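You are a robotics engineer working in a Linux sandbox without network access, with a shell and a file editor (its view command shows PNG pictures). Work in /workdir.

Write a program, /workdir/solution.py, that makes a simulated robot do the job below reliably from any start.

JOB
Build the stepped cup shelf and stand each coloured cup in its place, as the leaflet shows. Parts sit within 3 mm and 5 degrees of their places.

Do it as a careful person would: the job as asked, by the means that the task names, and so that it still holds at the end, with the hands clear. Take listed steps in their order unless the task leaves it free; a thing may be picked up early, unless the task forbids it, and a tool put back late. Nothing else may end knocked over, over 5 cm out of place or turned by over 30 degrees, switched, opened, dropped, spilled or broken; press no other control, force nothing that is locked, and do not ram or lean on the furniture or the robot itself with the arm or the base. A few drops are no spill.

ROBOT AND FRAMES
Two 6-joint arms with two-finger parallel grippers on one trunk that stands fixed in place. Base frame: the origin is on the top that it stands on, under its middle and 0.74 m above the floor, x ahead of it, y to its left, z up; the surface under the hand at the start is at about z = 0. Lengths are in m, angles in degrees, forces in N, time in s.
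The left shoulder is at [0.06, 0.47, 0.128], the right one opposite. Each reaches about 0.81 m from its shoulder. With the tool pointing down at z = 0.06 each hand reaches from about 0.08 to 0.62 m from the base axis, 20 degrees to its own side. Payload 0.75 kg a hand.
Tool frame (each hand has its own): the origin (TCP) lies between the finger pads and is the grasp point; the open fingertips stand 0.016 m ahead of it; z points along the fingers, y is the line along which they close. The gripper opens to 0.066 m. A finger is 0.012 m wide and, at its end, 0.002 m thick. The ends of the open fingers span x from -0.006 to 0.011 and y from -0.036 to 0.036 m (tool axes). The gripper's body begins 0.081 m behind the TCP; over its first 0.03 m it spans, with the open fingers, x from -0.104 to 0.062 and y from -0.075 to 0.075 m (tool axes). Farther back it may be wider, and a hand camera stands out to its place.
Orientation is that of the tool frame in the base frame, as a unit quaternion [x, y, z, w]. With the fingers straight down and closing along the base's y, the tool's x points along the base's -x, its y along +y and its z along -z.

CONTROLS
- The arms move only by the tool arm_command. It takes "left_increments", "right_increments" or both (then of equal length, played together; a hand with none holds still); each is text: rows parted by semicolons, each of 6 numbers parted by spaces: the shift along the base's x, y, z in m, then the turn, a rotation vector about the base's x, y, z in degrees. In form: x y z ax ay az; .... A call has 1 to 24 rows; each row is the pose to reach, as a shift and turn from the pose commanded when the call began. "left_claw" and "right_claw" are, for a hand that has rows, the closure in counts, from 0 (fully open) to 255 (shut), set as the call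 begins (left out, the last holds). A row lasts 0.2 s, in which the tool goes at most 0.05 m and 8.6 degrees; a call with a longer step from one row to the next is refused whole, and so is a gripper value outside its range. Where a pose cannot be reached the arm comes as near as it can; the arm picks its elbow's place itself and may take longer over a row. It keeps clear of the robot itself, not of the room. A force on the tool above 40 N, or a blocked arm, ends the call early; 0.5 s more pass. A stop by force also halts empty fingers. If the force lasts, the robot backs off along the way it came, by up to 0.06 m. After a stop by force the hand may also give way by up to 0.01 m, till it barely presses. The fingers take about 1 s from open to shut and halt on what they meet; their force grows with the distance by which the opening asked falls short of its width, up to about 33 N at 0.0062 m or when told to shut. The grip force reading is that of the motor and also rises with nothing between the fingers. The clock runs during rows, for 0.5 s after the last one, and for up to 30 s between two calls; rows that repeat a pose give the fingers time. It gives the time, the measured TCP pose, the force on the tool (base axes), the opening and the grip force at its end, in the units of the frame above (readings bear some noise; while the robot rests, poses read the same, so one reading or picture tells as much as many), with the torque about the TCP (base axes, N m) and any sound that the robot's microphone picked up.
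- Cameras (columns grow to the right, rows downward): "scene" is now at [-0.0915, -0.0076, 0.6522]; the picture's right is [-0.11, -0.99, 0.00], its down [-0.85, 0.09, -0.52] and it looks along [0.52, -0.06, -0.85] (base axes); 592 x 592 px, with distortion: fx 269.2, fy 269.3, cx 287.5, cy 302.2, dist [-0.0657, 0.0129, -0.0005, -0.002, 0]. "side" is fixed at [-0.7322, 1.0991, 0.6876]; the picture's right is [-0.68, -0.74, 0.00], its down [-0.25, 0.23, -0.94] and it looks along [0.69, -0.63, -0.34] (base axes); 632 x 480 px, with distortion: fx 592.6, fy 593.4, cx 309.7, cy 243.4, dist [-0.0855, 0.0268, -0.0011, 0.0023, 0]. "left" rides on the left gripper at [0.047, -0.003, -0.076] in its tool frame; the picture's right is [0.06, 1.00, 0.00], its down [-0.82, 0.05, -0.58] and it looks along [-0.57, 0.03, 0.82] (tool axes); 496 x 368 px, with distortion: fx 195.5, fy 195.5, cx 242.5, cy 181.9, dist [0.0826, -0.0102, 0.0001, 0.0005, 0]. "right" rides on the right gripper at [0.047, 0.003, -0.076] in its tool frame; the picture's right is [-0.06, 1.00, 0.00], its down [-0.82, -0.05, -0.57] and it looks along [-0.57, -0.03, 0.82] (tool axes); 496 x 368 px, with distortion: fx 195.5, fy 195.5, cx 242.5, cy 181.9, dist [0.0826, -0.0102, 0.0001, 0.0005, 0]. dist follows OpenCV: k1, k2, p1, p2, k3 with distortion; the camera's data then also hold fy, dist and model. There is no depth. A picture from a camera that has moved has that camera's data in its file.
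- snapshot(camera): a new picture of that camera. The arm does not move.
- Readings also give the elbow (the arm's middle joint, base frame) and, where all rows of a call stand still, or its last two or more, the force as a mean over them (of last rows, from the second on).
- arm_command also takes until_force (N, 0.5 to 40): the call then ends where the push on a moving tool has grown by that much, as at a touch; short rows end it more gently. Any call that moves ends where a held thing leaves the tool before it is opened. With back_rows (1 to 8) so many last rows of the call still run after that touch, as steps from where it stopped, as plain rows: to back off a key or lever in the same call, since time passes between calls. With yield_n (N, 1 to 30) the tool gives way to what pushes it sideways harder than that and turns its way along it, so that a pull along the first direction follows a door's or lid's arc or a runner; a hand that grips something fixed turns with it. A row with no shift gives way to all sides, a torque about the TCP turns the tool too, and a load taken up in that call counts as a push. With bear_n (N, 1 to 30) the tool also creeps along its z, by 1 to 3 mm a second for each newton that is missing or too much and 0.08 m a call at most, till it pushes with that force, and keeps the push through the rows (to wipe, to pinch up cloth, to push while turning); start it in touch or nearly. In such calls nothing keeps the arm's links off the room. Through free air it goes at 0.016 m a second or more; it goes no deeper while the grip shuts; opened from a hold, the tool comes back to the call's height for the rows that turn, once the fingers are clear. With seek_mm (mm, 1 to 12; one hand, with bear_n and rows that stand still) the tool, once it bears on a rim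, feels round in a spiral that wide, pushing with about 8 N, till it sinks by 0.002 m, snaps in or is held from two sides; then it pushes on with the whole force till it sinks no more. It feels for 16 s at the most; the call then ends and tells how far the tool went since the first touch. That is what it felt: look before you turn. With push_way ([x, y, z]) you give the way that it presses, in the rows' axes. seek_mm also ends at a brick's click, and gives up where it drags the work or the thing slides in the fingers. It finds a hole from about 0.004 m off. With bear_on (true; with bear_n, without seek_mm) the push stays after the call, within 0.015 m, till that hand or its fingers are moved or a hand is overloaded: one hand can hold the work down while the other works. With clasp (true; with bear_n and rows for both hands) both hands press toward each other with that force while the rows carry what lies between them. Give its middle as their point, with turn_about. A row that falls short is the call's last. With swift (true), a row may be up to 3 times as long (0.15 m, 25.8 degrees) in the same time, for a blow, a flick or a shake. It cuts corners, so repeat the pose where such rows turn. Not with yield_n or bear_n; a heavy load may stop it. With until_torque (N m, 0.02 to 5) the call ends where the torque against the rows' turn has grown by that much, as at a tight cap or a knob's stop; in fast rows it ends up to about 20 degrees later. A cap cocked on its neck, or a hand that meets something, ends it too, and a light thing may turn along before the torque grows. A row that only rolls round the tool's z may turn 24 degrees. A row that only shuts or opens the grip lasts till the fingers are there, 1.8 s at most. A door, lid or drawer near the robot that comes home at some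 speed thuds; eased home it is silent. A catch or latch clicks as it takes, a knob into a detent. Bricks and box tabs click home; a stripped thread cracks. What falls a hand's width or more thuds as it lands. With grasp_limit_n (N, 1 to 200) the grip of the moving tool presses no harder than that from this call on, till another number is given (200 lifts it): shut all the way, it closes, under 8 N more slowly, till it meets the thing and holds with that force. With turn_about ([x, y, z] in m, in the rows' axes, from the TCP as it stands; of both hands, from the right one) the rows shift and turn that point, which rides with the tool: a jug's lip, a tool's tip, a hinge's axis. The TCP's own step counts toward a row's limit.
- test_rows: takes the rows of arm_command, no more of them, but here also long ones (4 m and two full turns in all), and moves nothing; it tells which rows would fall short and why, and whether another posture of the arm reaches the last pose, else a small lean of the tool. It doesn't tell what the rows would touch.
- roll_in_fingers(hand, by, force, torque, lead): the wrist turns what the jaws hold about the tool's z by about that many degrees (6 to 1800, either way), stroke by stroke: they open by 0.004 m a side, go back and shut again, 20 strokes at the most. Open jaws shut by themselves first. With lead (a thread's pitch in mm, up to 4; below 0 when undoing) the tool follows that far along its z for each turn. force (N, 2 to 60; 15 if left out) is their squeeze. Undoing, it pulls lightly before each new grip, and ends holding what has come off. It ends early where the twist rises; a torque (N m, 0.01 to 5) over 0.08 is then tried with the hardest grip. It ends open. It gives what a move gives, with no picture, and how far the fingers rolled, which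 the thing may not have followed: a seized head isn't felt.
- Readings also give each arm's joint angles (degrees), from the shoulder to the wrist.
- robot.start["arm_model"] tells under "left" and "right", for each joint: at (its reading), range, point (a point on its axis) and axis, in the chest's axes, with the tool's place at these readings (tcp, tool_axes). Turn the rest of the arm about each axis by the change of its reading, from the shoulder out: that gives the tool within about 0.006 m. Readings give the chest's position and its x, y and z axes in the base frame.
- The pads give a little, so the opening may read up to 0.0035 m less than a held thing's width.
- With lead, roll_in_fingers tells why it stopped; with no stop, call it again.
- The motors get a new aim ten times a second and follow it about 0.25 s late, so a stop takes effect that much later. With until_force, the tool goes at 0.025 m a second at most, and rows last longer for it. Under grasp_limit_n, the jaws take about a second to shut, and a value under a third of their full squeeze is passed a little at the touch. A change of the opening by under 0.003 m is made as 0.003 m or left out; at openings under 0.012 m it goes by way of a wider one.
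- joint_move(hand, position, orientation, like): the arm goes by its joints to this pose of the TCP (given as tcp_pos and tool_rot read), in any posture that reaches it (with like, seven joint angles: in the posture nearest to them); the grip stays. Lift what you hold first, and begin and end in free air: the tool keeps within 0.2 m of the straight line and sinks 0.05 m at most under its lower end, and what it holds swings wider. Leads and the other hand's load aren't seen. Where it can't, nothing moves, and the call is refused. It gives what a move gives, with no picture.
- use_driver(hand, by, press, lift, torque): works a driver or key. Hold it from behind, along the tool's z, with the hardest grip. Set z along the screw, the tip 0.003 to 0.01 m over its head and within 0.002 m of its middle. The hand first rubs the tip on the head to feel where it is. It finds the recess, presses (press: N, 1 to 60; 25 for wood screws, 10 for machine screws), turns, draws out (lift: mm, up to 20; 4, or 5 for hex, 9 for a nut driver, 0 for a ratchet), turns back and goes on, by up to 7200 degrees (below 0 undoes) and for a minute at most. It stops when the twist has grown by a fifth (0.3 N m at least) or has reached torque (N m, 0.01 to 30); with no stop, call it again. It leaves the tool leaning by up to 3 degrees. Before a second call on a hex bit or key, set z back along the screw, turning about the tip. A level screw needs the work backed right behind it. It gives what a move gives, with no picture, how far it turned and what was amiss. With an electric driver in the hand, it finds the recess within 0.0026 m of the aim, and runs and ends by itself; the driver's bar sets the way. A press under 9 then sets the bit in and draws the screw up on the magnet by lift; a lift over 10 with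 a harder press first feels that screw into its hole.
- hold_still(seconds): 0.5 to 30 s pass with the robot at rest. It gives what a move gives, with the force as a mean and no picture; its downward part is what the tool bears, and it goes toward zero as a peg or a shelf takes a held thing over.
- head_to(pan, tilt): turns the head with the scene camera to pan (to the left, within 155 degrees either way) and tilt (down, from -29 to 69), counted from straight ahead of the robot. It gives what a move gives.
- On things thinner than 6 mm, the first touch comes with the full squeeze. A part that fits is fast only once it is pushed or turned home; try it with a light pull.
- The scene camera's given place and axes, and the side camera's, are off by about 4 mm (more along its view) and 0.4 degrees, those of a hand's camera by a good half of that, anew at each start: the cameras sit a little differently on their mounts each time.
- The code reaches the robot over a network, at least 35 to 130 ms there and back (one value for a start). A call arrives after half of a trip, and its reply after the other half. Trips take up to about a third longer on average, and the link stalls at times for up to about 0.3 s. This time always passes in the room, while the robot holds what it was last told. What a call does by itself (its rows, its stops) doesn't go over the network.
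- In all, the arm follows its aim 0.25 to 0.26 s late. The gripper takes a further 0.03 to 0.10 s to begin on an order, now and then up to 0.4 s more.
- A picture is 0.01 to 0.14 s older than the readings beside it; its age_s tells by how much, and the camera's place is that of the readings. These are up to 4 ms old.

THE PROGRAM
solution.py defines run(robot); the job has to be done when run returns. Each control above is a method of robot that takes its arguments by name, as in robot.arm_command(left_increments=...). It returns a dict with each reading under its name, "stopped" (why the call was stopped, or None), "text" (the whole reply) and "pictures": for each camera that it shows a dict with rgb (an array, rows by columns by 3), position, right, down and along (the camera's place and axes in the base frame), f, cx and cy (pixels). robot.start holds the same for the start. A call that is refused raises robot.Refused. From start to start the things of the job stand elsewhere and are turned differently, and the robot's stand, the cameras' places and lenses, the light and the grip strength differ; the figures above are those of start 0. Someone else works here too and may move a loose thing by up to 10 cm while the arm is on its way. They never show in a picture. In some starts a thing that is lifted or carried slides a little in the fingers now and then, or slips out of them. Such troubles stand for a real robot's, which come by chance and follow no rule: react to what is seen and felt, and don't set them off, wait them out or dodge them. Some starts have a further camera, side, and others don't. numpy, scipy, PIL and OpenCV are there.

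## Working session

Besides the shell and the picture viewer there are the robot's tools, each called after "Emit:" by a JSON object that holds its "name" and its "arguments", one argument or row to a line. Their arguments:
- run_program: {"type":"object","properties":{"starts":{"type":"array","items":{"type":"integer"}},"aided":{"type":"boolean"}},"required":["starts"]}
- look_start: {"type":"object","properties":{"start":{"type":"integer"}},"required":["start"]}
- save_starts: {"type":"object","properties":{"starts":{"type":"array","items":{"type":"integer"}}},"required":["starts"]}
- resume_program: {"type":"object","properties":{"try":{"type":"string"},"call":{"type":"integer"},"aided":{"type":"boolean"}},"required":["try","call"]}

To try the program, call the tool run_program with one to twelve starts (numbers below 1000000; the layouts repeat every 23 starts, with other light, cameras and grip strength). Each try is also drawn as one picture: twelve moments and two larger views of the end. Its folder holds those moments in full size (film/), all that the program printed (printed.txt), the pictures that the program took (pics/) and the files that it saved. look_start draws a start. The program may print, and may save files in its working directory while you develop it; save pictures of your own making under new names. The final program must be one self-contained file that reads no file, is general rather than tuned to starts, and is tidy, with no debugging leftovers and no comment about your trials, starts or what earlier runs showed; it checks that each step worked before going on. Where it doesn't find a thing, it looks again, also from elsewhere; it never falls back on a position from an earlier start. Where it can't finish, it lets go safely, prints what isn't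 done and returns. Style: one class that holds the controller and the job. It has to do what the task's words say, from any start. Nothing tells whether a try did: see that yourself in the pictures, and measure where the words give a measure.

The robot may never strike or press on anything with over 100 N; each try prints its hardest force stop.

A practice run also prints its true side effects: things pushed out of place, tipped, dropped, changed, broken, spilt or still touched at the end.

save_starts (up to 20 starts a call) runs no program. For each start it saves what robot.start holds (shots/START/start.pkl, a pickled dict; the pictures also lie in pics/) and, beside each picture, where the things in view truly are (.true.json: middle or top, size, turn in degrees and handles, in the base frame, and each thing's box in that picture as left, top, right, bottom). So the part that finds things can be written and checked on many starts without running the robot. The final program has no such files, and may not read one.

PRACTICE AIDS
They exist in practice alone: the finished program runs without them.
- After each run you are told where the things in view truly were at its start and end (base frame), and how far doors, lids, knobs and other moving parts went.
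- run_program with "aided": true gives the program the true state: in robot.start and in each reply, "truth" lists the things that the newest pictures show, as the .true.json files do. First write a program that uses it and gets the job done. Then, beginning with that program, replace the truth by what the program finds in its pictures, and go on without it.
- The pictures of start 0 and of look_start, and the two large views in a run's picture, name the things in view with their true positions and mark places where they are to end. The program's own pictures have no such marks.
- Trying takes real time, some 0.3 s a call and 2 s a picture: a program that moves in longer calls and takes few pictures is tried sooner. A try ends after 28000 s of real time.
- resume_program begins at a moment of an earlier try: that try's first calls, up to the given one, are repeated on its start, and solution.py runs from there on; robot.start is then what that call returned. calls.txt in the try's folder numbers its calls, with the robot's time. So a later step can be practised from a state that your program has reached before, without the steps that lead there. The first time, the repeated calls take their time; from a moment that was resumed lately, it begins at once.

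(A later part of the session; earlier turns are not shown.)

Emit:
{"name": "run_program", "arguments": {
  "starts": [0,6,19],
  "aided": true
}}

```text
start 0: the program ran to its end; ended at 133 s after 147 calls; force stops 0; side effects: none; picture: runs/007_start0/film.png
truly, at the start (base frame, m): shelf plinth middle [0.257, -0.046, 0.012], turned 2.0 degrees; shelf upright middle [0.423, 0.333, 0.044], turned -93.0 degrees; shelf upright middle [0.42, 0.284, 0.044], turned -93.0 degrees; shelf upright middle [0.417, 0.234, 0.044], turned -93.0 degrees; glazed cup middle [0.085, 0.06, 0.015], turned -143.0 degrees; glazed cup middle [0.319, 0.19, 0.015], turned -2.0 degrees; long shelf board middle [0.399, -0.362, 0.018], turned -4.0 degrees; shelf upright middle [0.414, 0.184, 0.044], turned -93.0 degrees; shelf upright middle [0.511, 0.328, 0.044], turned -93.0 degrees; shelf upright middle [0.508, 0.278, 0.044], turned -93.0 degrees; glazed cup middle [0.333, 0.375, 0.015], turned -89.0 degrees; glazed cup middle [0.291, 0.102, 0.015], turned -134.0 degrees; medium shelf board middle [0.409, -0.549, 0.013], turned 109.0 degrees; shelf upright middle [0.505, 0.229, 0.044], turned -93.0 degrees; shelf upright middle [0.502, 0.179, 0.044], turned -93.0 degrees; glazed cup middle [0.13, 0.292, 0.015], turned -81.0 degrees
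truly, at the end (base frame, m): shelf plinth middle [0.257, -0.046, 0.012], turned 2.0 degrees; shelf upright middle [0.423, 0.333, 0.044], turned -93.0 degrees; shelf upright middle [0.42, 0.284, 0.044], turned -93.0 degrees; shelf upright middle [0.417, 0.234, 0.044], turned -93.0 degrees; glazed cup middle [0.085, 0.06, 0.015], turned -143.0 degrees; glazed cup middle [0.319, 0.19, 0.015], turned -2.0 degrees; long shelf board middle [0.399, -0.362, 0.018], turned -4.0 degrees; shelf upright middle [0.414, 0.184, 0.044], turned -93.0 degrees; shelf upright middle [0.511, 0.328, 0.044], turned -93.0 degrees; shelf upright middle [0.508, 0.278, 0.044], turned -93.0 degrees; glazed cup middle [0.333, 0.375, 0.015], turned -89.0 degrees; glazed cup middle [0.291, 0.102, 0.015], turned -134.0 degrees; medium shelf board middle [0.409, -0.549, 0.013], turned 109.0 degrees; shelf upright middle [0.505, 0.229, 0.044], turned -93.0 degrees; shelf upright middle [0.502, 0.179, 0.044], turned -93.0 degrees; glazed cup middle [0.13, 0.292, 0.015], turned -81.0 degrees

start 6: the program ran to its end; ended at 149 s after 147 calls; force stops 0; side effects: none; picture: runs/007_start6/film.png
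truly, at the start (base frame, m): shelf plinth middle [0.226, -0.008, 0.012], turned -13.0 degrees; shelf upright middle [0.346, 0.275, 0.044], turned -88.0 degrees; shelf upright middle [0.349, 0.225, 0.044], turned -88.0 degrees; shelf upright middle [0.351, 0.175, 0.044], turned -88.0 degrees; glazed cup middle [0.361, 0.367, 0.015], turned 111.0 degrees; glazed cup middle [0.145, 0.303, 0.015], turned 177.0 degrees; long shelf board middle [0.287, -0.308, 0.018], turned 1.0 degrees; shelf upright middle [0.353, 0.125, 0.044], turned -88.0 degrees; shelf upright middle [0.434, 0.279, 0.044], turned -88.0 degrees; shelf upright middle [0.436, 0.229, 0.044], turned -88.0 degrees; glazed cup middle [0.238, 0.199, 0.015], turned -158.0 degrees; glazed cup middle [0.651, 0.192, 0.015], turned -166.0 degrees; medium shelf board middle [0.309, -0.475, 0.018], turned 15.0 degrees; shelf upright middle [0.439, 0.179, 0.044], turned -88.0 degrees; shelf upright middle [0.441, 0.129, 0.044], turned -88.0 degrees; glazed cup middle [0.448, 0.367, 0.015], turned 11.0 degrees
truly, at the end (base frame, m): shelf plinth middle [0.226, -0.008, 0.012], turned -13.0 degrees; shelf upright middle [0.346, 0.275, 0.044], turned -88.0 degrees; shelf upright middle [0.349, 0.225, 0.044], turned -88.0 degrees; shelf upright middle [0.351, 0.175, 0.044], turned -88.0 degrees; glazed cup middle [0.361, 0.367, 0.015], turned 111.0 degrees; glazed cup middle [0.145, 0.303, 0.015], turned 177.0 degrees; long shelf board middle [0.287, -0.308, 0.018], turned 1.0 degrees; shelf upright middle [0.353, 0.125, 0.044], turned -88.0 degrees; shelf upright middle [0.434, 0.279, 0.044], turned -88.0 degrees; shelf upright middle [0.436, 0.229, 0.044], turned -88.0 degrees; glazed cup middle [0.238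, 0.199, 0.015], turned -158.0 degrees; glazed cup middle [0.651, 0.192, 0.015], turned -166.0 degrees; medium shelf board middle [0.309, -0.475, 0.018], turned 15.0 degrees; shelf upright middle [0.439, 0.179, 0.044], turned -88.0 degrees; shelf upright middle [0.441, 0.129, 0.044], turned -88.0 degrees; glazed cup middle [0.448, 0.367, 0.015], turned 11.0 degrees

start 19: the program ran to its end; ended at 136 s after 147 calls; force stops 0; side effects: none; picture: runs/007_start19/film.png
truly, at the start (base frame, m): shelf plinth middle [0.33, -0.02, 0.012], turned 180.0 degrees; shelf upright middle [0.366, 0.435, 0.044], turned -91.0 degrees; shelf upright middle [0.365, 0.385, 0.044], turned -91.0 degrees; shelf upright middle [0.364, 0.335, 0.044], turned -91.0 degrees; glazed cup middle [0.624, 0.342, 0.015], turned -134.0 degrees; glazed cup middle [0.329, 0.544, 0.015], turned 66.0 degrees; long shelf board middle [0.251, -0.25, 0.018], turned 5.0 degrees; shelf upright middle [0.363, 0.285, 0.044], turned -91.0 degrees; shelf upright middle [0.454, 0.433, 0.044], turned -91.0 degrees; shelf upright middle [0.453, 0.383, 0.044], turned -91.0 degrees; glazed cup middle [0.421, 0.106, 0.015], turned 48.0 degrees; glazed cup middle [0.253, 0.093, 0.015], turned -39.0 degrees; medium shelf board middle [0.51, -0.409, 0.006], turned 180.0 degrees; shelf upright middle [0.452, 0.333, 0.044], turned -91.0 degrees; shelf upright middle [0.451, 0.283, 0.044], turned -91.0 degrees; glazed cup middle [0.216, 0.353, 0.015], turned 180.0 degrees
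truly, at the end (base frame, m): shelf plinth middle [0.33, -0.02, 0.012], turned 180.0 degrees; shelf upright middle [0.366, 0.435, 0.044], turned -91.0 degrees; shelf upright middle [0.365, 0.385, 0.044], turned -91.0 degrees; shelf upright middle [0.364, 0.335, 0.044], turned -91.0 degrees; glazed cup middle [0.624, 0.342, 0.015], turned -134.0 degrees; glazed cup middle [0.329, 0.544, 0.015], turned 66.0 degrees; long shelf board middle [0.251, -0.25, 0.018], turned 5.0 degrees; shelf upright middle [0.363, 0.285, 0.044], turned -91.0 degrees; shelf upright middle [0.454, 0.433, 0.044], turned -91.0 degrees; shelf upright middle [0.453, 0.383, 0.044], turned -91.0 degrees; glazed cup middle [0.421, 0.106, 0.015], turned 48.0 degrees; glazed cup middle [0.253, 0.093, 0.015], turned -39.0 degrees; medium shelf board middle [0.51, -0.409, 0.006], turned 180.0 degrees; shelf upright middle [0.452, 0.333, 0.044], turned -91.0 degrees; shelf upright middle [0.451, 0.283, 0.044], turned -91.0 degrees; glazed cup middle [0.216, 0.353, 0.015], turned 180.0 degrees
```

```bash
cd /workdir; ls; cat kin.py; cat base2.py
```

```text
base.py
base2.py
crop.py
fing.py
fit.py
geo.py
kin.py
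leaf.py
leaf2.py
mm.py
mont.py
pics
rect1.py
runs
shots
solution.py
start0
t1.py
t2.py
tr.py
v
import numpy as np
from scipy.spatial.transform import Rotation as Rot
SIDE={'left':1,'right':-1}
def pose(p=(0,0,0),x=0,y=0,z=0):
    T=np.eye(4); T[:3,:3]=Rot.from_euler('xyz',[x,y,z],degrees=True).as_matrix(); T[:3,3]=p; return T
def frames(h,q):
    T=pose((0.06,0.47*SIDE[h],0.128)); out=[]
    for link,ax,a in zip([(0,0,0),(0,0,0),(0.05955,0,0.3),(0,0,0.2),(0,0,0.1),(0,0,0.1998)],'zyyzyz',q):
        T=T@pose(link,**{ax:a}); out.append(T)
    return out
def fk(h,q): return frames(h,q)[-1]
def ik(h,T):
    w=T[:3,3]-0.1998*T[:3,2]-(0.06,0.47*SIDE[h],0.128); r=np.hypot(w[0],w[1]); d=np.linalg.norm(w); a=np.hypot(0.05955,0.3); k=np.degrees(np.arctan2(0.05955,0.3))
    bend=np.degrees(np.arccos(np.clip((d*d-a*a-0.09)/(0.6*a),-1,1)))
    q0=np.degrees(np.arctan2(w[1],w[0])); q1=np.degrees(np.arctan2(r,w[2])-np.arctan2(0.3*np.sin(np.radians(bend)),a+0.3*np.cos(np.radians(bend))))-k; q2=bend+k
    R=pose(y=q1+q2,z=q0)[:3,:3].T@T[:3,:3]
    return np.array([q0,q1,q2,*Rot.from_matrix(R).as_euler('ZYZ',degrees=True)])
def tool(p,yaw=0,pitch=0): return pose(p,y=180-pitch,z=yaw)
def read(r,h):
    T=np.eye(4); T[:3,:3]=Rot.from_quat(r[h+'_tool_rot']).as_matrix(); T[:3,3]=r[h+'_tcp_pos']; return T
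import pickle
np.set_printoptions(precision=2, suppress=True, linewidth=160)
class B:
    def __init__(s,robot):
        s.r=robot; s.last=robot.start; s.log=[]
        s.cmd={h:read(s.last,h) for h in SIDE}
    def call(s,name,**k):
        r=getattr(s.r,name)(**k)
        if 'left_tcp_pos' in r: s.last=r
        s.log.append((name,k,r,{h:c.copy() for h,c in s.cmd.items()})); return r
    def path(s,h,W,**k):
        while W:
            w,W=W[:24],W[24:]; C=s.cmd[h]
            rows=';'.join(' '.join('%.5f'%v for v in [*(T[:3,3]-C[:3,3]),*Rot.from_matrix(T[:3,:3]@C[:3,:3].T).as_rotvec(degrees=True)]) for T in w)
            s.cmd[h]=w[-1]
            r=s.call('arm_command',**{h+'_increments':rows},**k)
        return r
    def go(s,h,T,step=0.03,rstep=7,hold=0,**k):
        C=s.cmd[h]; rv=Rot.from_matrix(T[:3,:3]@C[:3,:3].T).as_rotvec(degrees=True); d=T[:3,3]-C[:3,3]
        n=int(max(1,np.ceil(np.linalg.norm(d)/step),np.ceil(np.linalg.norm(rv)/rstep))); W=[]
        for i in range(1,n+1):
            M=np.eye(4); M[:3,:3]=Rot.from_rotvec(rv*i/n,degrees=True).as_matrix()@C[:3,:3]; M[:3,3]=C[:3,3]+d*i/n; W.append(M)
        return s.path(h,W+[T]*hold,**k)
    def q(s,h): return ik(h,read(s.last,h))
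    def snap(s,c): return s.call('snapshot',camera=c)
    def save(s): pickle.dump((s.r.start,s.log),open('log.pkl','wb'))
```

```bash
cd /workdir; cat fit.py; cat t1.py; cat geo.py; cat tr.py; cat mm.py; cat solution.py | tail -60
```

```text
import numpy as np, cv2
from types import SimpleNamespace as NS
from scipy.spatial import cKDTree
from scipy.spatial.transform import Rotation as Rot
from kin import *
inv=np.linalg.inv
def moved(T,P): return P@T[:3,:3].T+T[:3,3]
def twist(d):
    T=np.eye(4); T[:3,:3]=Rot.from_rotvec(d[3:],degrees=True).as_matrix(); T[:3,3]=np.asarray(d[:3])/1000; return T
def untwist(T): return np.r_[T[:3,3]*1000,Rot.from_matrix(T[:3,:3]).as_rotvec(degrees=True)]

DIM=dict(top=(300,94),step=10,slot=(9,31),body=56,tenon=(8,30),hole=16.5,cupr=21.5,cupi=18.5,
   plinth=(-132,-30,132),long=(-132,-110,-30,20,110,132),medium=(-110,-88,-8,20,110),short=(-40,40),shortL=110)
def shape(boxes,slots=(),rings=(),lines=(),slot=(9,31)):
    """mm in, m out. boxes: (size, z of middle); slots: (x,z); rings: (centre,radius,axis)"""
    L=[(a,b,0) for a,b in lines]
    for size,z in boxes:
        h=np.array(size)/2
        for ax in range(3):
            for s in (-1,1):
                for t in (-1,1):
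                    c=np.roll([0,s,t],ax)*h+[0,0,z]; e=np.eye(3)[ax]*h[ax]; L.append((c-e,c+e,0))
    for x,z in slots:
        C=[np.array([x+a*slot[0]/2,b*slot[1]/2,z]) for a,b in ((-1,-1),(1,-1),(1,1),(-1,1))][::1 if z>0 else -1]
        L+=[(C[i-1],C[i],1) for i in range(4)]
    P,D,E,S=[],[],[],[]
    for i,(a,b,s) in enumerate(L):
        a,b=np.array(a,float),np.array(b,float); l=np.linalg.norm(b-a); u=np.arange(1.5,l-1.4,1.0); u+=(l-u[-1]-u[0])/2
        P.append(a+np.outer(u/l,b-a)); D.append(np.tile((b-a)/l,(len(u),1))); E.append(np.full(len(u),i)); S.append(np.full(len(u),s))
    for i,(c,r,ax) in enumerate(rings):
        a=np.linspace(0,2*np.pi,96,endpoint=False)
        P.append(c+r*np.roll(np.c_[0*a,np.cos(a),np.sin(a)],ax,1)); D.append(np.roll(np.c_[0*a,-np.sin(a),np.cos(a)],ax,1)); E.append(np.full(96,len(L)+i)); S.append(np.zeros(96,int))
    return NS(boxes=[(np.array([0,0,z])/1000,np.array(s)/2000) for s,z in boxes],pts=np.vstack(P)/1000,tan=np.vstack(D),edge=np.concatenate(E),slot=np.concatenate(S))
def shapes(D=DIM):
    S={}
    S['plinth']=shape([((310,104,D['step']),D['step']/2-12),((*D['top'],24-D['step']),D['step']/2)],[(x,12) for x in D['plinth']],slot=D['slot'])
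    for k,l in (('long',290),('medium',246),('short',D['shortL'])):
        S[k]=shape([((l,58,12),0)],[(x,z) for x in D[k] for z in (6,-6)],slot=D['slot'])
    t=39-D['body']/2
    S['upright']=shape([((12,58,D['body']),0)]+[((*D['tenon'],t-1.5),s*(D['body']/2+t/2-0.75)) for s in (1,-1)],rings=[((s*6,0,0),D['hole'],0) for s in (1,-1)])
    return S
SH=shapes()
FINGER=[np.array([(-8,-1,19),(8,-1,19),(8,4,19),(-8,4,19),(22,-1,-45),(22,42,-45),(-20,-1,-45),(-20,42,-45),(-20,2,-75),(-20,40,-75)])/1000,
        np.array([(30,3,-52),(30,30,-52),(26,3,-43),(26,30,-43),(30,3,-62),(30,30,-62),(0,3,-78),(0,32,-78),(0,3,-43),(0,30,-43)])/1000]
def make_view(pic):
    K=np.array([[pic['f'],0,pic['cx']],[0,pic.get('fy',pic['f']),pic['cy']],[0,0,1.]]); T=np.eye(4)
    T[:3,:3]=Rot.from_matrix(np.array([pic['right'],pic['down'],pic['along']]).T).as_matrix(); T[:3,3]=pic['position']
    im=cv2.GaussianBlur(pic['rgb'].astype(np.float32),(0,0),0.7)
    gx,gy=(cv2.Sobel(im,-1,a,1-a,scale=0.125) for a in (1,0))
    free=np.zeros(im.shape[:2],np.uint8); free[3:-3,3:-3]=1
    return NS(rgb=pic['rgb'],im=im,gx=gx,gy=gy,K=K,dist=np.array(pic.get('dist',[0]*5),float),T=T,free=free)
def lens(v,C):
    n=C[:,:2]/np.maximum(C[:,2:],1e-3); r=np.minimum((n*n).sum(1),3.0); k1,k2,p1,p2,k3=v.dist; x,y=n.T
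    g=1+r*(k1+r*(k2+r*k3))
    return np.c_[(x*g+2*p1*x*y+p2*(r+2*x*x))*v.K[0,0]+v.K[0,2],(y*g+p1*(r+2*y*y)+2*p2*x*y)*v.K[1,1]+v.K[1,2]]
def project(v,P): return lens(v,moved(inv(v.T),P))
def rays(v,uv):
    n=cv2.undistortPoints(np.asarray(uv,float).reshape(-1,1,2),v.K,v.dist).reshape(-1,2)
    return np.c_[n,np.ones(len(n))]@v.T[:3,:3].T
def mask_fingers(v,mount,width):
    for s in (-1,1):
        for P in FINGER:
            C=moved(inv(mount),(P+[0,width/2,0])*[1,s,1]); n=(C[:,:2]/C[:,2:]).astype(np.float32); H=cv2.convexHull(n)[:,0]
            n=np.vstack([np.linspace(a,b,12) for a,b in zip(H,np.roll(H,-1,0))])
            cv2.fillPoly(v.free,[lens(v,np.c_[n,np.ones(len(n))]).round().astype(np.int32)],0)
def hits(origin,D,parts,poses,shrink=0.0):
    """nearest hit along origin+t*D"""
    best=np.full(len(D),np.inf)
    for p,T in zip(parts,poses):
        o=(origin-T[:3,3])@T[:3,:3]; d=D@T[:3,:3]; d=np.where(np.abs(d)<1e-9,1e-9,d)
        for c,h in SH[p.kind].boxes:
            a=(c-h+shrink-o)/d; b=(c+h-shrink-o)/d; t0=np.minimum(a,b).max(1); t1=np.maximum(a,b).min(1)
            best=np.where((t0<t1)&(t0>0),np.minimum(best,t0),best)
    return best
def sample(img,uv): 
    return cv2.remap(img,uv[...,0].astype(np.float32),uv[...,1].astype(np.float32),cv2.INTER_LINEAR,borderMode=cv2.BORDER_REPLICATE)
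def outline(v,parts,poses,gap=4):
    out=[]; H,W=v.free.shape; eye=v.T[:3,3]
    for i,(p,T) in enumerate(zip(parts,poses)):
        S=SH[p.kind]; P=moved(T,S.pts); uv=project(v,P); ij=uv.round().astype(int)
        k=np.flatnonzero((ij>=0).all(1)&(ij<(W,H)).all(1)&((P-eye)@v.T[:3,2]>0.02)); k=k[v.free[ij[k,1],ij[k,0]]>0]
        t=project(v,P[k]+1e-4*S.tan[k]@T[:3,:3].T)-uv[k]; step=np.linalg.norm(t,axis=1)*10; run=np.cumsum(step)
        keep=np.floor(run/gap)!=np.floor((run-step)/gap); k=k[keep]; t=t[keep]
        out.append(np.c_[P[k],uv[k],np.c_[t[:,1],-t[:,0]]/np.linalg.norm(t,axis=1)[:,None],np.full(len(k),i),S.edge[k],S.slot[k],k])
    A=np.vstack(out); A=A[hits(eye,A[:,:3]-eye,parts,poses,0.0003)>1]
    o=NS(P=A[:,:3],uv=A[:,3:5],n=A[:,5:7],part=A[:,7].astype(int),edge=A[:,8].astype(int),slot=A[:,9]>0,idx=A[:,10].astype(int))
    if not len(A): o.rim=o.w=np.zeros(0); return o
    a,b=(np.isfinite(hits(eye,rays(v,o.uv+s*0.7*o.n),parts,poses)) for s in (1,-1))
    o.rim=a.astype(int)-b
    o.w=np.ones(len(A)); i,j=cKDTree(o.uv).query_pairs(3.6,output_type='ndarray').T
    d=np.abs(((o.uv[i]-o.uv[j])*o.n[i]).sum(1))
    close=(np.abs((o.n[i]*o.n[j]).sum(1))>0.9)&(d<2.8)&(d>0.3)&((o.edge[i]!=o.edge[j])|(o.part[i]!=o.part[j]))
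    o.w[i[close]]=o.w[j[close]]=0.3
    return o
def steps(v,o,reach,keep=5):
    s=np.arange(-reach-2,reach+3.); uv=o.uv[:,None]+s[None,:,None]*o.n[:,None]; t=o.n[:,None,::-1]*[1,-1]
    im,gx,gy=(sum(sample(a,uv+k*t) for k in (-1.2,0,1.2))/3 for a in (v.im,v.gx,v.gy))
    nx,ny=o.n[:,0,None,None],o.n[:,1,None,None]
    g=np.linalg.norm(gx*nx+gy*ny,axis=2); across=np.linalg.norm(gx*ny-gy*nx,axis=2)
    a,b,c=g[:,1:-3],g[:,2:-2],g[:,3:-1]
    e=np.maximum(b-across[:,2:-2]-0.8,0)/(im[:,2:-2].mean(2)+25); e=e/(e+0.05)
    hue=(im[...,0]+im[...,2]-2*im[...,1])/(im.sum(2)+30); dh=hue[:,4:]-hue[:,:-4]; dr=np.log(im[:,4:,0]+10)-np.log(im[:,:-4,0]+10)
    e*=np.where(o.rim[:,None]!=0,np.clip(0.3+o.rim[:,None]*dh/0.08,0.1,1),np.where(o.slot[:,None],np.clip(0.4-dr/0.2,0.15,1),0.8))
    e*=(b>=a)&(b>c)&(sample(v.free,uv[:,2:-2])>0)
    at=s[2:-2]+0.5*(a-c)/np.minimum(a-2*b+c,-1e-6)
    k=np.argsort(-e,axis=1)[:,:keep]
    return np.take_along_axis(at,k,1),np.take_along_axis(e,k,1)
def fit(v,parts,blocks,reach=(12,4,3),starts=60,seed=0):
    """blocks: (members, frame, sigma[mm,deg]), inner blocks first"""
    rng=np.random.default_rng(seed); sig=np.concatenate([b[2] for b in blocks]).astype(float); use=np.flatnonzero(sig>0); x=np.zeros(len(use))
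    member=np.array([[any(p is m for m in b[0]) for b in blocks] for p in parts])
    def shifts(x):
        d=np.zeros(len(sig)); d[use]=x*sig[use]
        return [b[1]@twist(d[6*j:6*j+6])@inv(b[1]) for j,b in enumerate(blocks)]
    def placed(x):
        G=shifts(x); out=[]
        for p,m in zip(parts,member):
            T=p.T
            for j in np.flatnonzero(m): T=G[j]@T
            out.append(T)
        return out
    for n,r in enumerate(reach):
        o=outline(v,parts,placed(x),4 if r<8 else 6)
        if len(o.P)<5: return None
        at,e=steps(v,o,r); e=e*o.w[:,None]
        g=np.stack([((project(v,o.P+1e-4*a)-o.uv)*o.n).sum(1)*10 for a in np.eye(3)],1)
        J=np.hstack([np.c_[g@b[1][:3,:3],np.cross(o.P-b[1][:3,3],g)@b[1][:3,:3]*17.4533]*member[o.part,j][:,None] for j,b in enumerate(blocks)])[:,use]*sig[use]
        X=np.tile(x,(starts if n==0 else 1,1))
        if n==0: X[1:]+=rng.normal(size=X[1:].shape)*rng.uniform(0.3,1.5,(len(X)-1,1))
        for s in np.geomspace(max(r/3.5,1.0),0.7,10 if n==0 else 6):
            res=at[None]-((X-x)@J.T)[:,:,None]; w=e*np.exp(-0.5*(res/s)**2); tot=w.sum(2)+1e-9
            aim=(w*at).sum(2)/tot; wi=w.max(2)/(s*s)
            A=np.einsum('sn,ni,nj->sij',wi,J,J,optimize=True)+np.eye(len(x))
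            X=np.linalg.solve(A,((wi*(aim+J@x))@J)[...,None])[...,0]
        res=at[None]-((X-x)@J.T)[:,:,None]; w=e*np.exp(-0.5*res**2); score=w.max(2).sum(1)-0.5*(X*X).sum(1); k=score.argmax(); x=X[k]
    kk=w[k].argmax(1); o.res=res[k][np.arange(len(kk)),kk]; o.good=w[k].max(1)/o.w; o.J=J
    cov=np.zeros((len(sig),len(sig))); cov[np.ix_(use,use)]=inv(A[k])*np.outer(sig[use],sig[use]); d=np.zeros(len(sig)); d[use]=x*sig[use]
    return NS(G=shifts(x),poses=placed(x),o=o,score=score[k],d=d.reshape(-1,6),sd=np.sqrt(np.diag(cov)).reshape(-1,6),cov=cov,
              match=[o.good[o.part==i].mean() if (o.part==i).any() else 0 for i in range(len(parts))],count=np.bincount(o.part,minlength=len(parts)))
def draw(v,o,s=2,gamma=0.7):
    im=cv2.resize((255*(v.rgb/255.)**gamma).astype(np.uint8),None,fx=s,fy=s,interpolation=cv2.INTER_CUBIC)
    for i,p in enumerate(o.uv):
        g=o.good[i] if hasattr(o,'good') else 1
        cv2.circle(im,tuple(((p+0.5)*s*4-2).round().astype(int)),4,(0,255,0) if g>0.25 else (0,120,255),-1,cv2.LINE_AA,2)
    return im[:,:,::-1].copy()
def sheet(I,cols,f):
    I=I+[0*I[0]]*(-len(I)%cols); cv2.imwrite(f,np.vstack([np.hstack(I[i:i+cols]) for i in range(0,len(I),cols)]))
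from fit import *
import pickle,time
from tr import truth
np.set_printoptions(precision=2,suppress=True,linewidth=200)
def world(s):
    P=[]
    for t in truth(s):
        k={'shelf plinth':'plinth','long shelf board':'long','medium shelf board':'medium','shelf upright':'upright'}.get(t['name'])
        if k and not t['tilt']: P.append(NS(kind=k,T=pose(t['centre'],z=t['yaw'])))
    return P
def views(run):
    st,log=pickle.load(open(f'runs/{run}/log.pkl','rb')); last=st
    for n,k,r,c in log:
        if 'left_tcp_pos' in r: last=r
        if n=='snapshot' and k['camera'] in SIDE:
            h=k['camera']; v=make_view(r['pictures'][h]); v.tool=read(last,h); v.h=h; v.mount=inv(v.tool)@v.T; mask_fingers(v,v.mount,last[h+'_width']); v.last=last; yield v
if __name__=='__main__':
  P=world(18); I=[]; keep=[]
  for i,v in enumerate(list(views('005_start18'))+list(views('006_start18'))):
    if v.tool[2,2]>-0.8: continue
    t=time.time(); W=v.tool@pose((0,0,-0.1))
    f=fit(v,P,[(P,W,[6,6,6,3,3,3])],reach=(40,10,4,3),starts=150)
    if f is None: continue
    true=inv(f.G[0])@v.tool; e=true@inv(v.tool)
    print(i,v.h[0],ik(v.h,v.tool).round(),'dp',(true-v.tool)[:3,3]*1000,'dr',untwist(e)[3:],'sd',f.sd[0],'m %.2f n %d t %.1f'%(f.o.good.mean(),len(f.o.good),time.time()-t))
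    I.append(draw(v,f.o,1)); cv2.putText(I[-1],str(i),(5,20),0,0.6,(0,255,255))
  sheet(I[:16],4,'v/a.png')
import numpy as np, cv2, pickle, json
from scipy.spatial.transform import Rotation as Rot
np.set_printoptions(precision=4, suppress=True, linewidth=160)
class Cam:
    def __init__(s,p):
        s.rgb=p.get('rgb'); s.K=np.array([[p['f'],0,p['cx']],[0,p['fy'],p['cy']],[0,0,1.]]); s.d=np.array(p['dist'],float)
        R=np.array([p['right'],p['down'],p['along']]).T; u,_,v=np.linalg.svd(R); s.R=u@v; s.t=np.array(p['position'],float)
    def rays(s,uv):
        n=cv2.undistortPointsIter(np.array(uv,float).reshape(-1,1,2),s.K,s.d,None,None,(3,30,1e-9)).reshape(-1,2)
        return np.c_[n,np.ones(len(n))]@s.R.T
    def plane(s,uv,z):
        r=s.rays(uv); return s.t+r*((z-s.t[2])/r[:,2])[:,None]
    def proj(s,P):
        c=(np.array(P,float).reshape(-1,3)-s.t)@s.R
        return cv2.projectPoints(c,np.zeros(3),np.zeros(3),s.K,s.d)[0].reshape(-1,2)
def tri(obs):
    A=np.zeros((3,3));b=np.zeros(3)
    for c,uv in obs:
        r=c.rays([uv])[0]; r/=np.linalg.norm(r); M=np.eye(3)-np.outer(r,r); A+=M; b+=M@c.t
    return np.linalg.solve(A,b)
def start(s): return pickle.load(open(f'/workdir/shots/{s}/start.pkl','rb'))
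def loadpic(f):
    p=json.load(open(f[:-4]+'.json')); p['rgb']=cv2.imread(f)[:,:,::-1].copy(); return p
import json,glob
def truth(s):
    T={}
    for f in glob.glob(f'shots/{s}/pics/*.true.json'):
        for t in json.load(open(f))['things']:
            T[(t['name'],tuple(t['centre']))]=t
    return [T[k] for k in sorted(T)]
if __name__=='__main__':
  keys=set()
  for s in range(24):
    T=truth(s); print(s, len(T), end=' ')
    for t in T:
        keys|=set(t)
        if 'board' in t['name'] or 'plinth' in t['name']: print('|',t['name'].replace('shelf ','')[:5],t['centre'],t['yaw'],t['tilt'],end=' ')
    U=[t for t in T if 'upright' in t['name']]
    print('| U',len(U),U[0]['centre'],U[0]['yaw'])
  print(keys, set((t['name'],tuple(t['size'])) for s in range(24) for t in truth(s)))
import sys
from PIL import Image, ImageDraw
o,cols,s=sys.argv[1],int(sys.argv[2]),float(sys.argv[3]); F=sys.argv[4:]
I=[Image.open(f).convert('RGB') for f in F]; I=[i.resize((int(i.width*s),int(i.height*s)),Image.BICUBIC) for i in I]
w=max(i.width for i in I);h=max(i.height for i in I)
M=Image.new('RGB',(w*cols,h*((len(I)+cols-1)//cols)))
for k,i in enumerate(I):
    ImageDraw.Draw(i).text((4,4),F[k].split('/')[-1],fill=(255,255,0)); M.paste(i,((k%cols)*w,(k//cols)*h))
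M.save(o)
    for link,ax,a in zip([(0,0,0),(0,0,0),(0.05955,0,0.3),(0,0,0.2),(0,0,0.1),(0,0,0.1998)],'zyyzyz',q):
        T=T@pose(link,**{ax:a}); out.append(T)
    return out
def fk(h,q): return frames(h,q)[-1]
def ik(h,T):
    w=T[:3,3]-0.1998*T[:3,2]-(0.06,0.47*SIDE[h],0.128); r=np.hypot(w[0],w[1]); d=np.linalg.norm(w); a=np.hypot(0.05955,0.3); k=np.degrees(np.arctan2(0.05955,0.3))
    bend=np.degrees(np.arccos(np.clip((d*d-a*a-0.09)/(0.6*a),-1,1)))
    q0=np.degrees(np.arctan2(w[1],w[0])); q1=np.degrees(np.arctan2(r,w[2])-np.arctan2(0.3*np.sin(np.radians(bend)),a+0.3*np.cos(np.radians(bend))))-k; q2=bend+k
    R=pose(y=q1+q2,z=q0)[:3,:3].T@T[:3,:3]
    return np.array([q0,q1,q2,*Rot.from_matrix(R).as_euler('ZYZ',degrees=True)])
def tool(p,yaw=0,pitch=0): return pose(p,y=180-pitch,z=yaw)
def read(r,h):
    T=np.eye(4); T[:3,:3]=Rot.from_quat(r[h+'_tool_rot']).as_matrix(); T[:3,3]=r[h+'_tcp_pos']; return T
import pickle
np.set_printoptions(precision=2, suppress=True, linewidth=160)
class B:
    def __init__(s,robot):
        s.r=robot; s.last=robot.start; s.log=[]
        s.cmd={h:read(s.last,h) for h in SIDE}
    def call(s,name,**k):
        r=getattr(s.r,name)(**k)
        if 'left_tcp_pos' in r: s.last=r
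        s.log.append((name,k,r,{h:c.copy() for h,c in s.cmd.items()})); return r
    def path(s,h,W,**k):
        while W:
            w,W=W[:24],W[24:]; C=s.cmd[h]
            rows=';'.join(' '.join('%.5f'%v for v in [*(T[:3,3]-C[:3,3]),*Rot.from_matrix(T[:3,:3]@C[:3,:3].T).as_rotvec(degrees=True)]) for T in w)
            s.cmd[h]=w[-1]
            r=s.call('arm_command',**{h+'_increments':rows},**k)
        return r
    def go(s,h,T,step=0.03,rstep=7,hold=0,**k):
        C=s.cmd[h]; rv=Rot.from_matrix(T[:3,:3]@C[:3,:3].T).as_rotvec(degrees=True); d=T[:3,3]-C[:3,3]
        n=int(max(1,np.ceil(np.linalg.norm(d)/step),np.ceil(np.linalg.norm(rv)/rstep))); W=[]
        for i in range(1,n+1):
            M=np.eye(4); M[:3,:3]=Rot.from_rotvec(rv*i/n,degrees=True).as_matrix()@C[:3,:3]; M[:3,3]=C[:3,3]+d*i/n; W.append(M)
        return s.path(h,W+[T]*hold,**k)
    def q(s,h): return ik(h,read(s.last,h))
    def snap(s,c): return s.call('snapshot',camera=c)
    def save(s): pickle.dump((s.r.start,s.log),open('log.pkl','wb'))
def run(robot):
    b=B(robot); rng=np.random.default_rng(1)
    P=np.array([t['centre'] for t in robot.start['truth'] if 'plinth' in t['name']][0])
    U=np.mean([t['centre'] for t in robot.start['truth'] if 'upright' in t['name']],0)
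    b.go('left',tool([0.3,0.5,0.28]))
    for h,s in (('right',-1),('left',1)):
        b.go(h,tool([0.3,0.3*s,0.25],-45*s))
        T=tool([P[0],0.07*s+P[1]*0.5,0.15],-80*s); b.go(h,T); q0=ik(h,T)
        for j in range(6):
            for d in (1,-1):
                q=q0.copy(); q[j]+=d*(3 if j<3 else 6); b.go(h,fk(h,q)); b.go(h,T,step=0.01,rstep=2); b.snap(h)
        n=0
        while n<16:
            yaw=-s*rng.uniform(-20,130); pitch=rng.uniform(-25,35); aim=(P if n<11 or s<0 else U)+[rng.uniform(-.05,.05),0,0]
            T=tool([0,0,0],yaw,pitch); d=T[:3,:3]@[-0.33,0,0.94]; T[:3,3]=aim-d*rng.uniform(0.1,0.3)
            q=ik(h,T)
            if T[2,3]<(0.13 if s<0 else 0.16) or q[2]<42 or T[0,3]<0.17 or T[0,3]>0.4 or np.abs(q[3])>80 or abs(q[5])>160: continue
            b.go(h,T); b.snap(h); n+=1
        b.go(h,tool([0.3,0.3*s,0.28],-45*s)); b.go(h,tool([0.3,0.5*s,0.3]))
    b.call('head_to',pan=-8,tilt=55); b.snap('scene')
    b.save()
```

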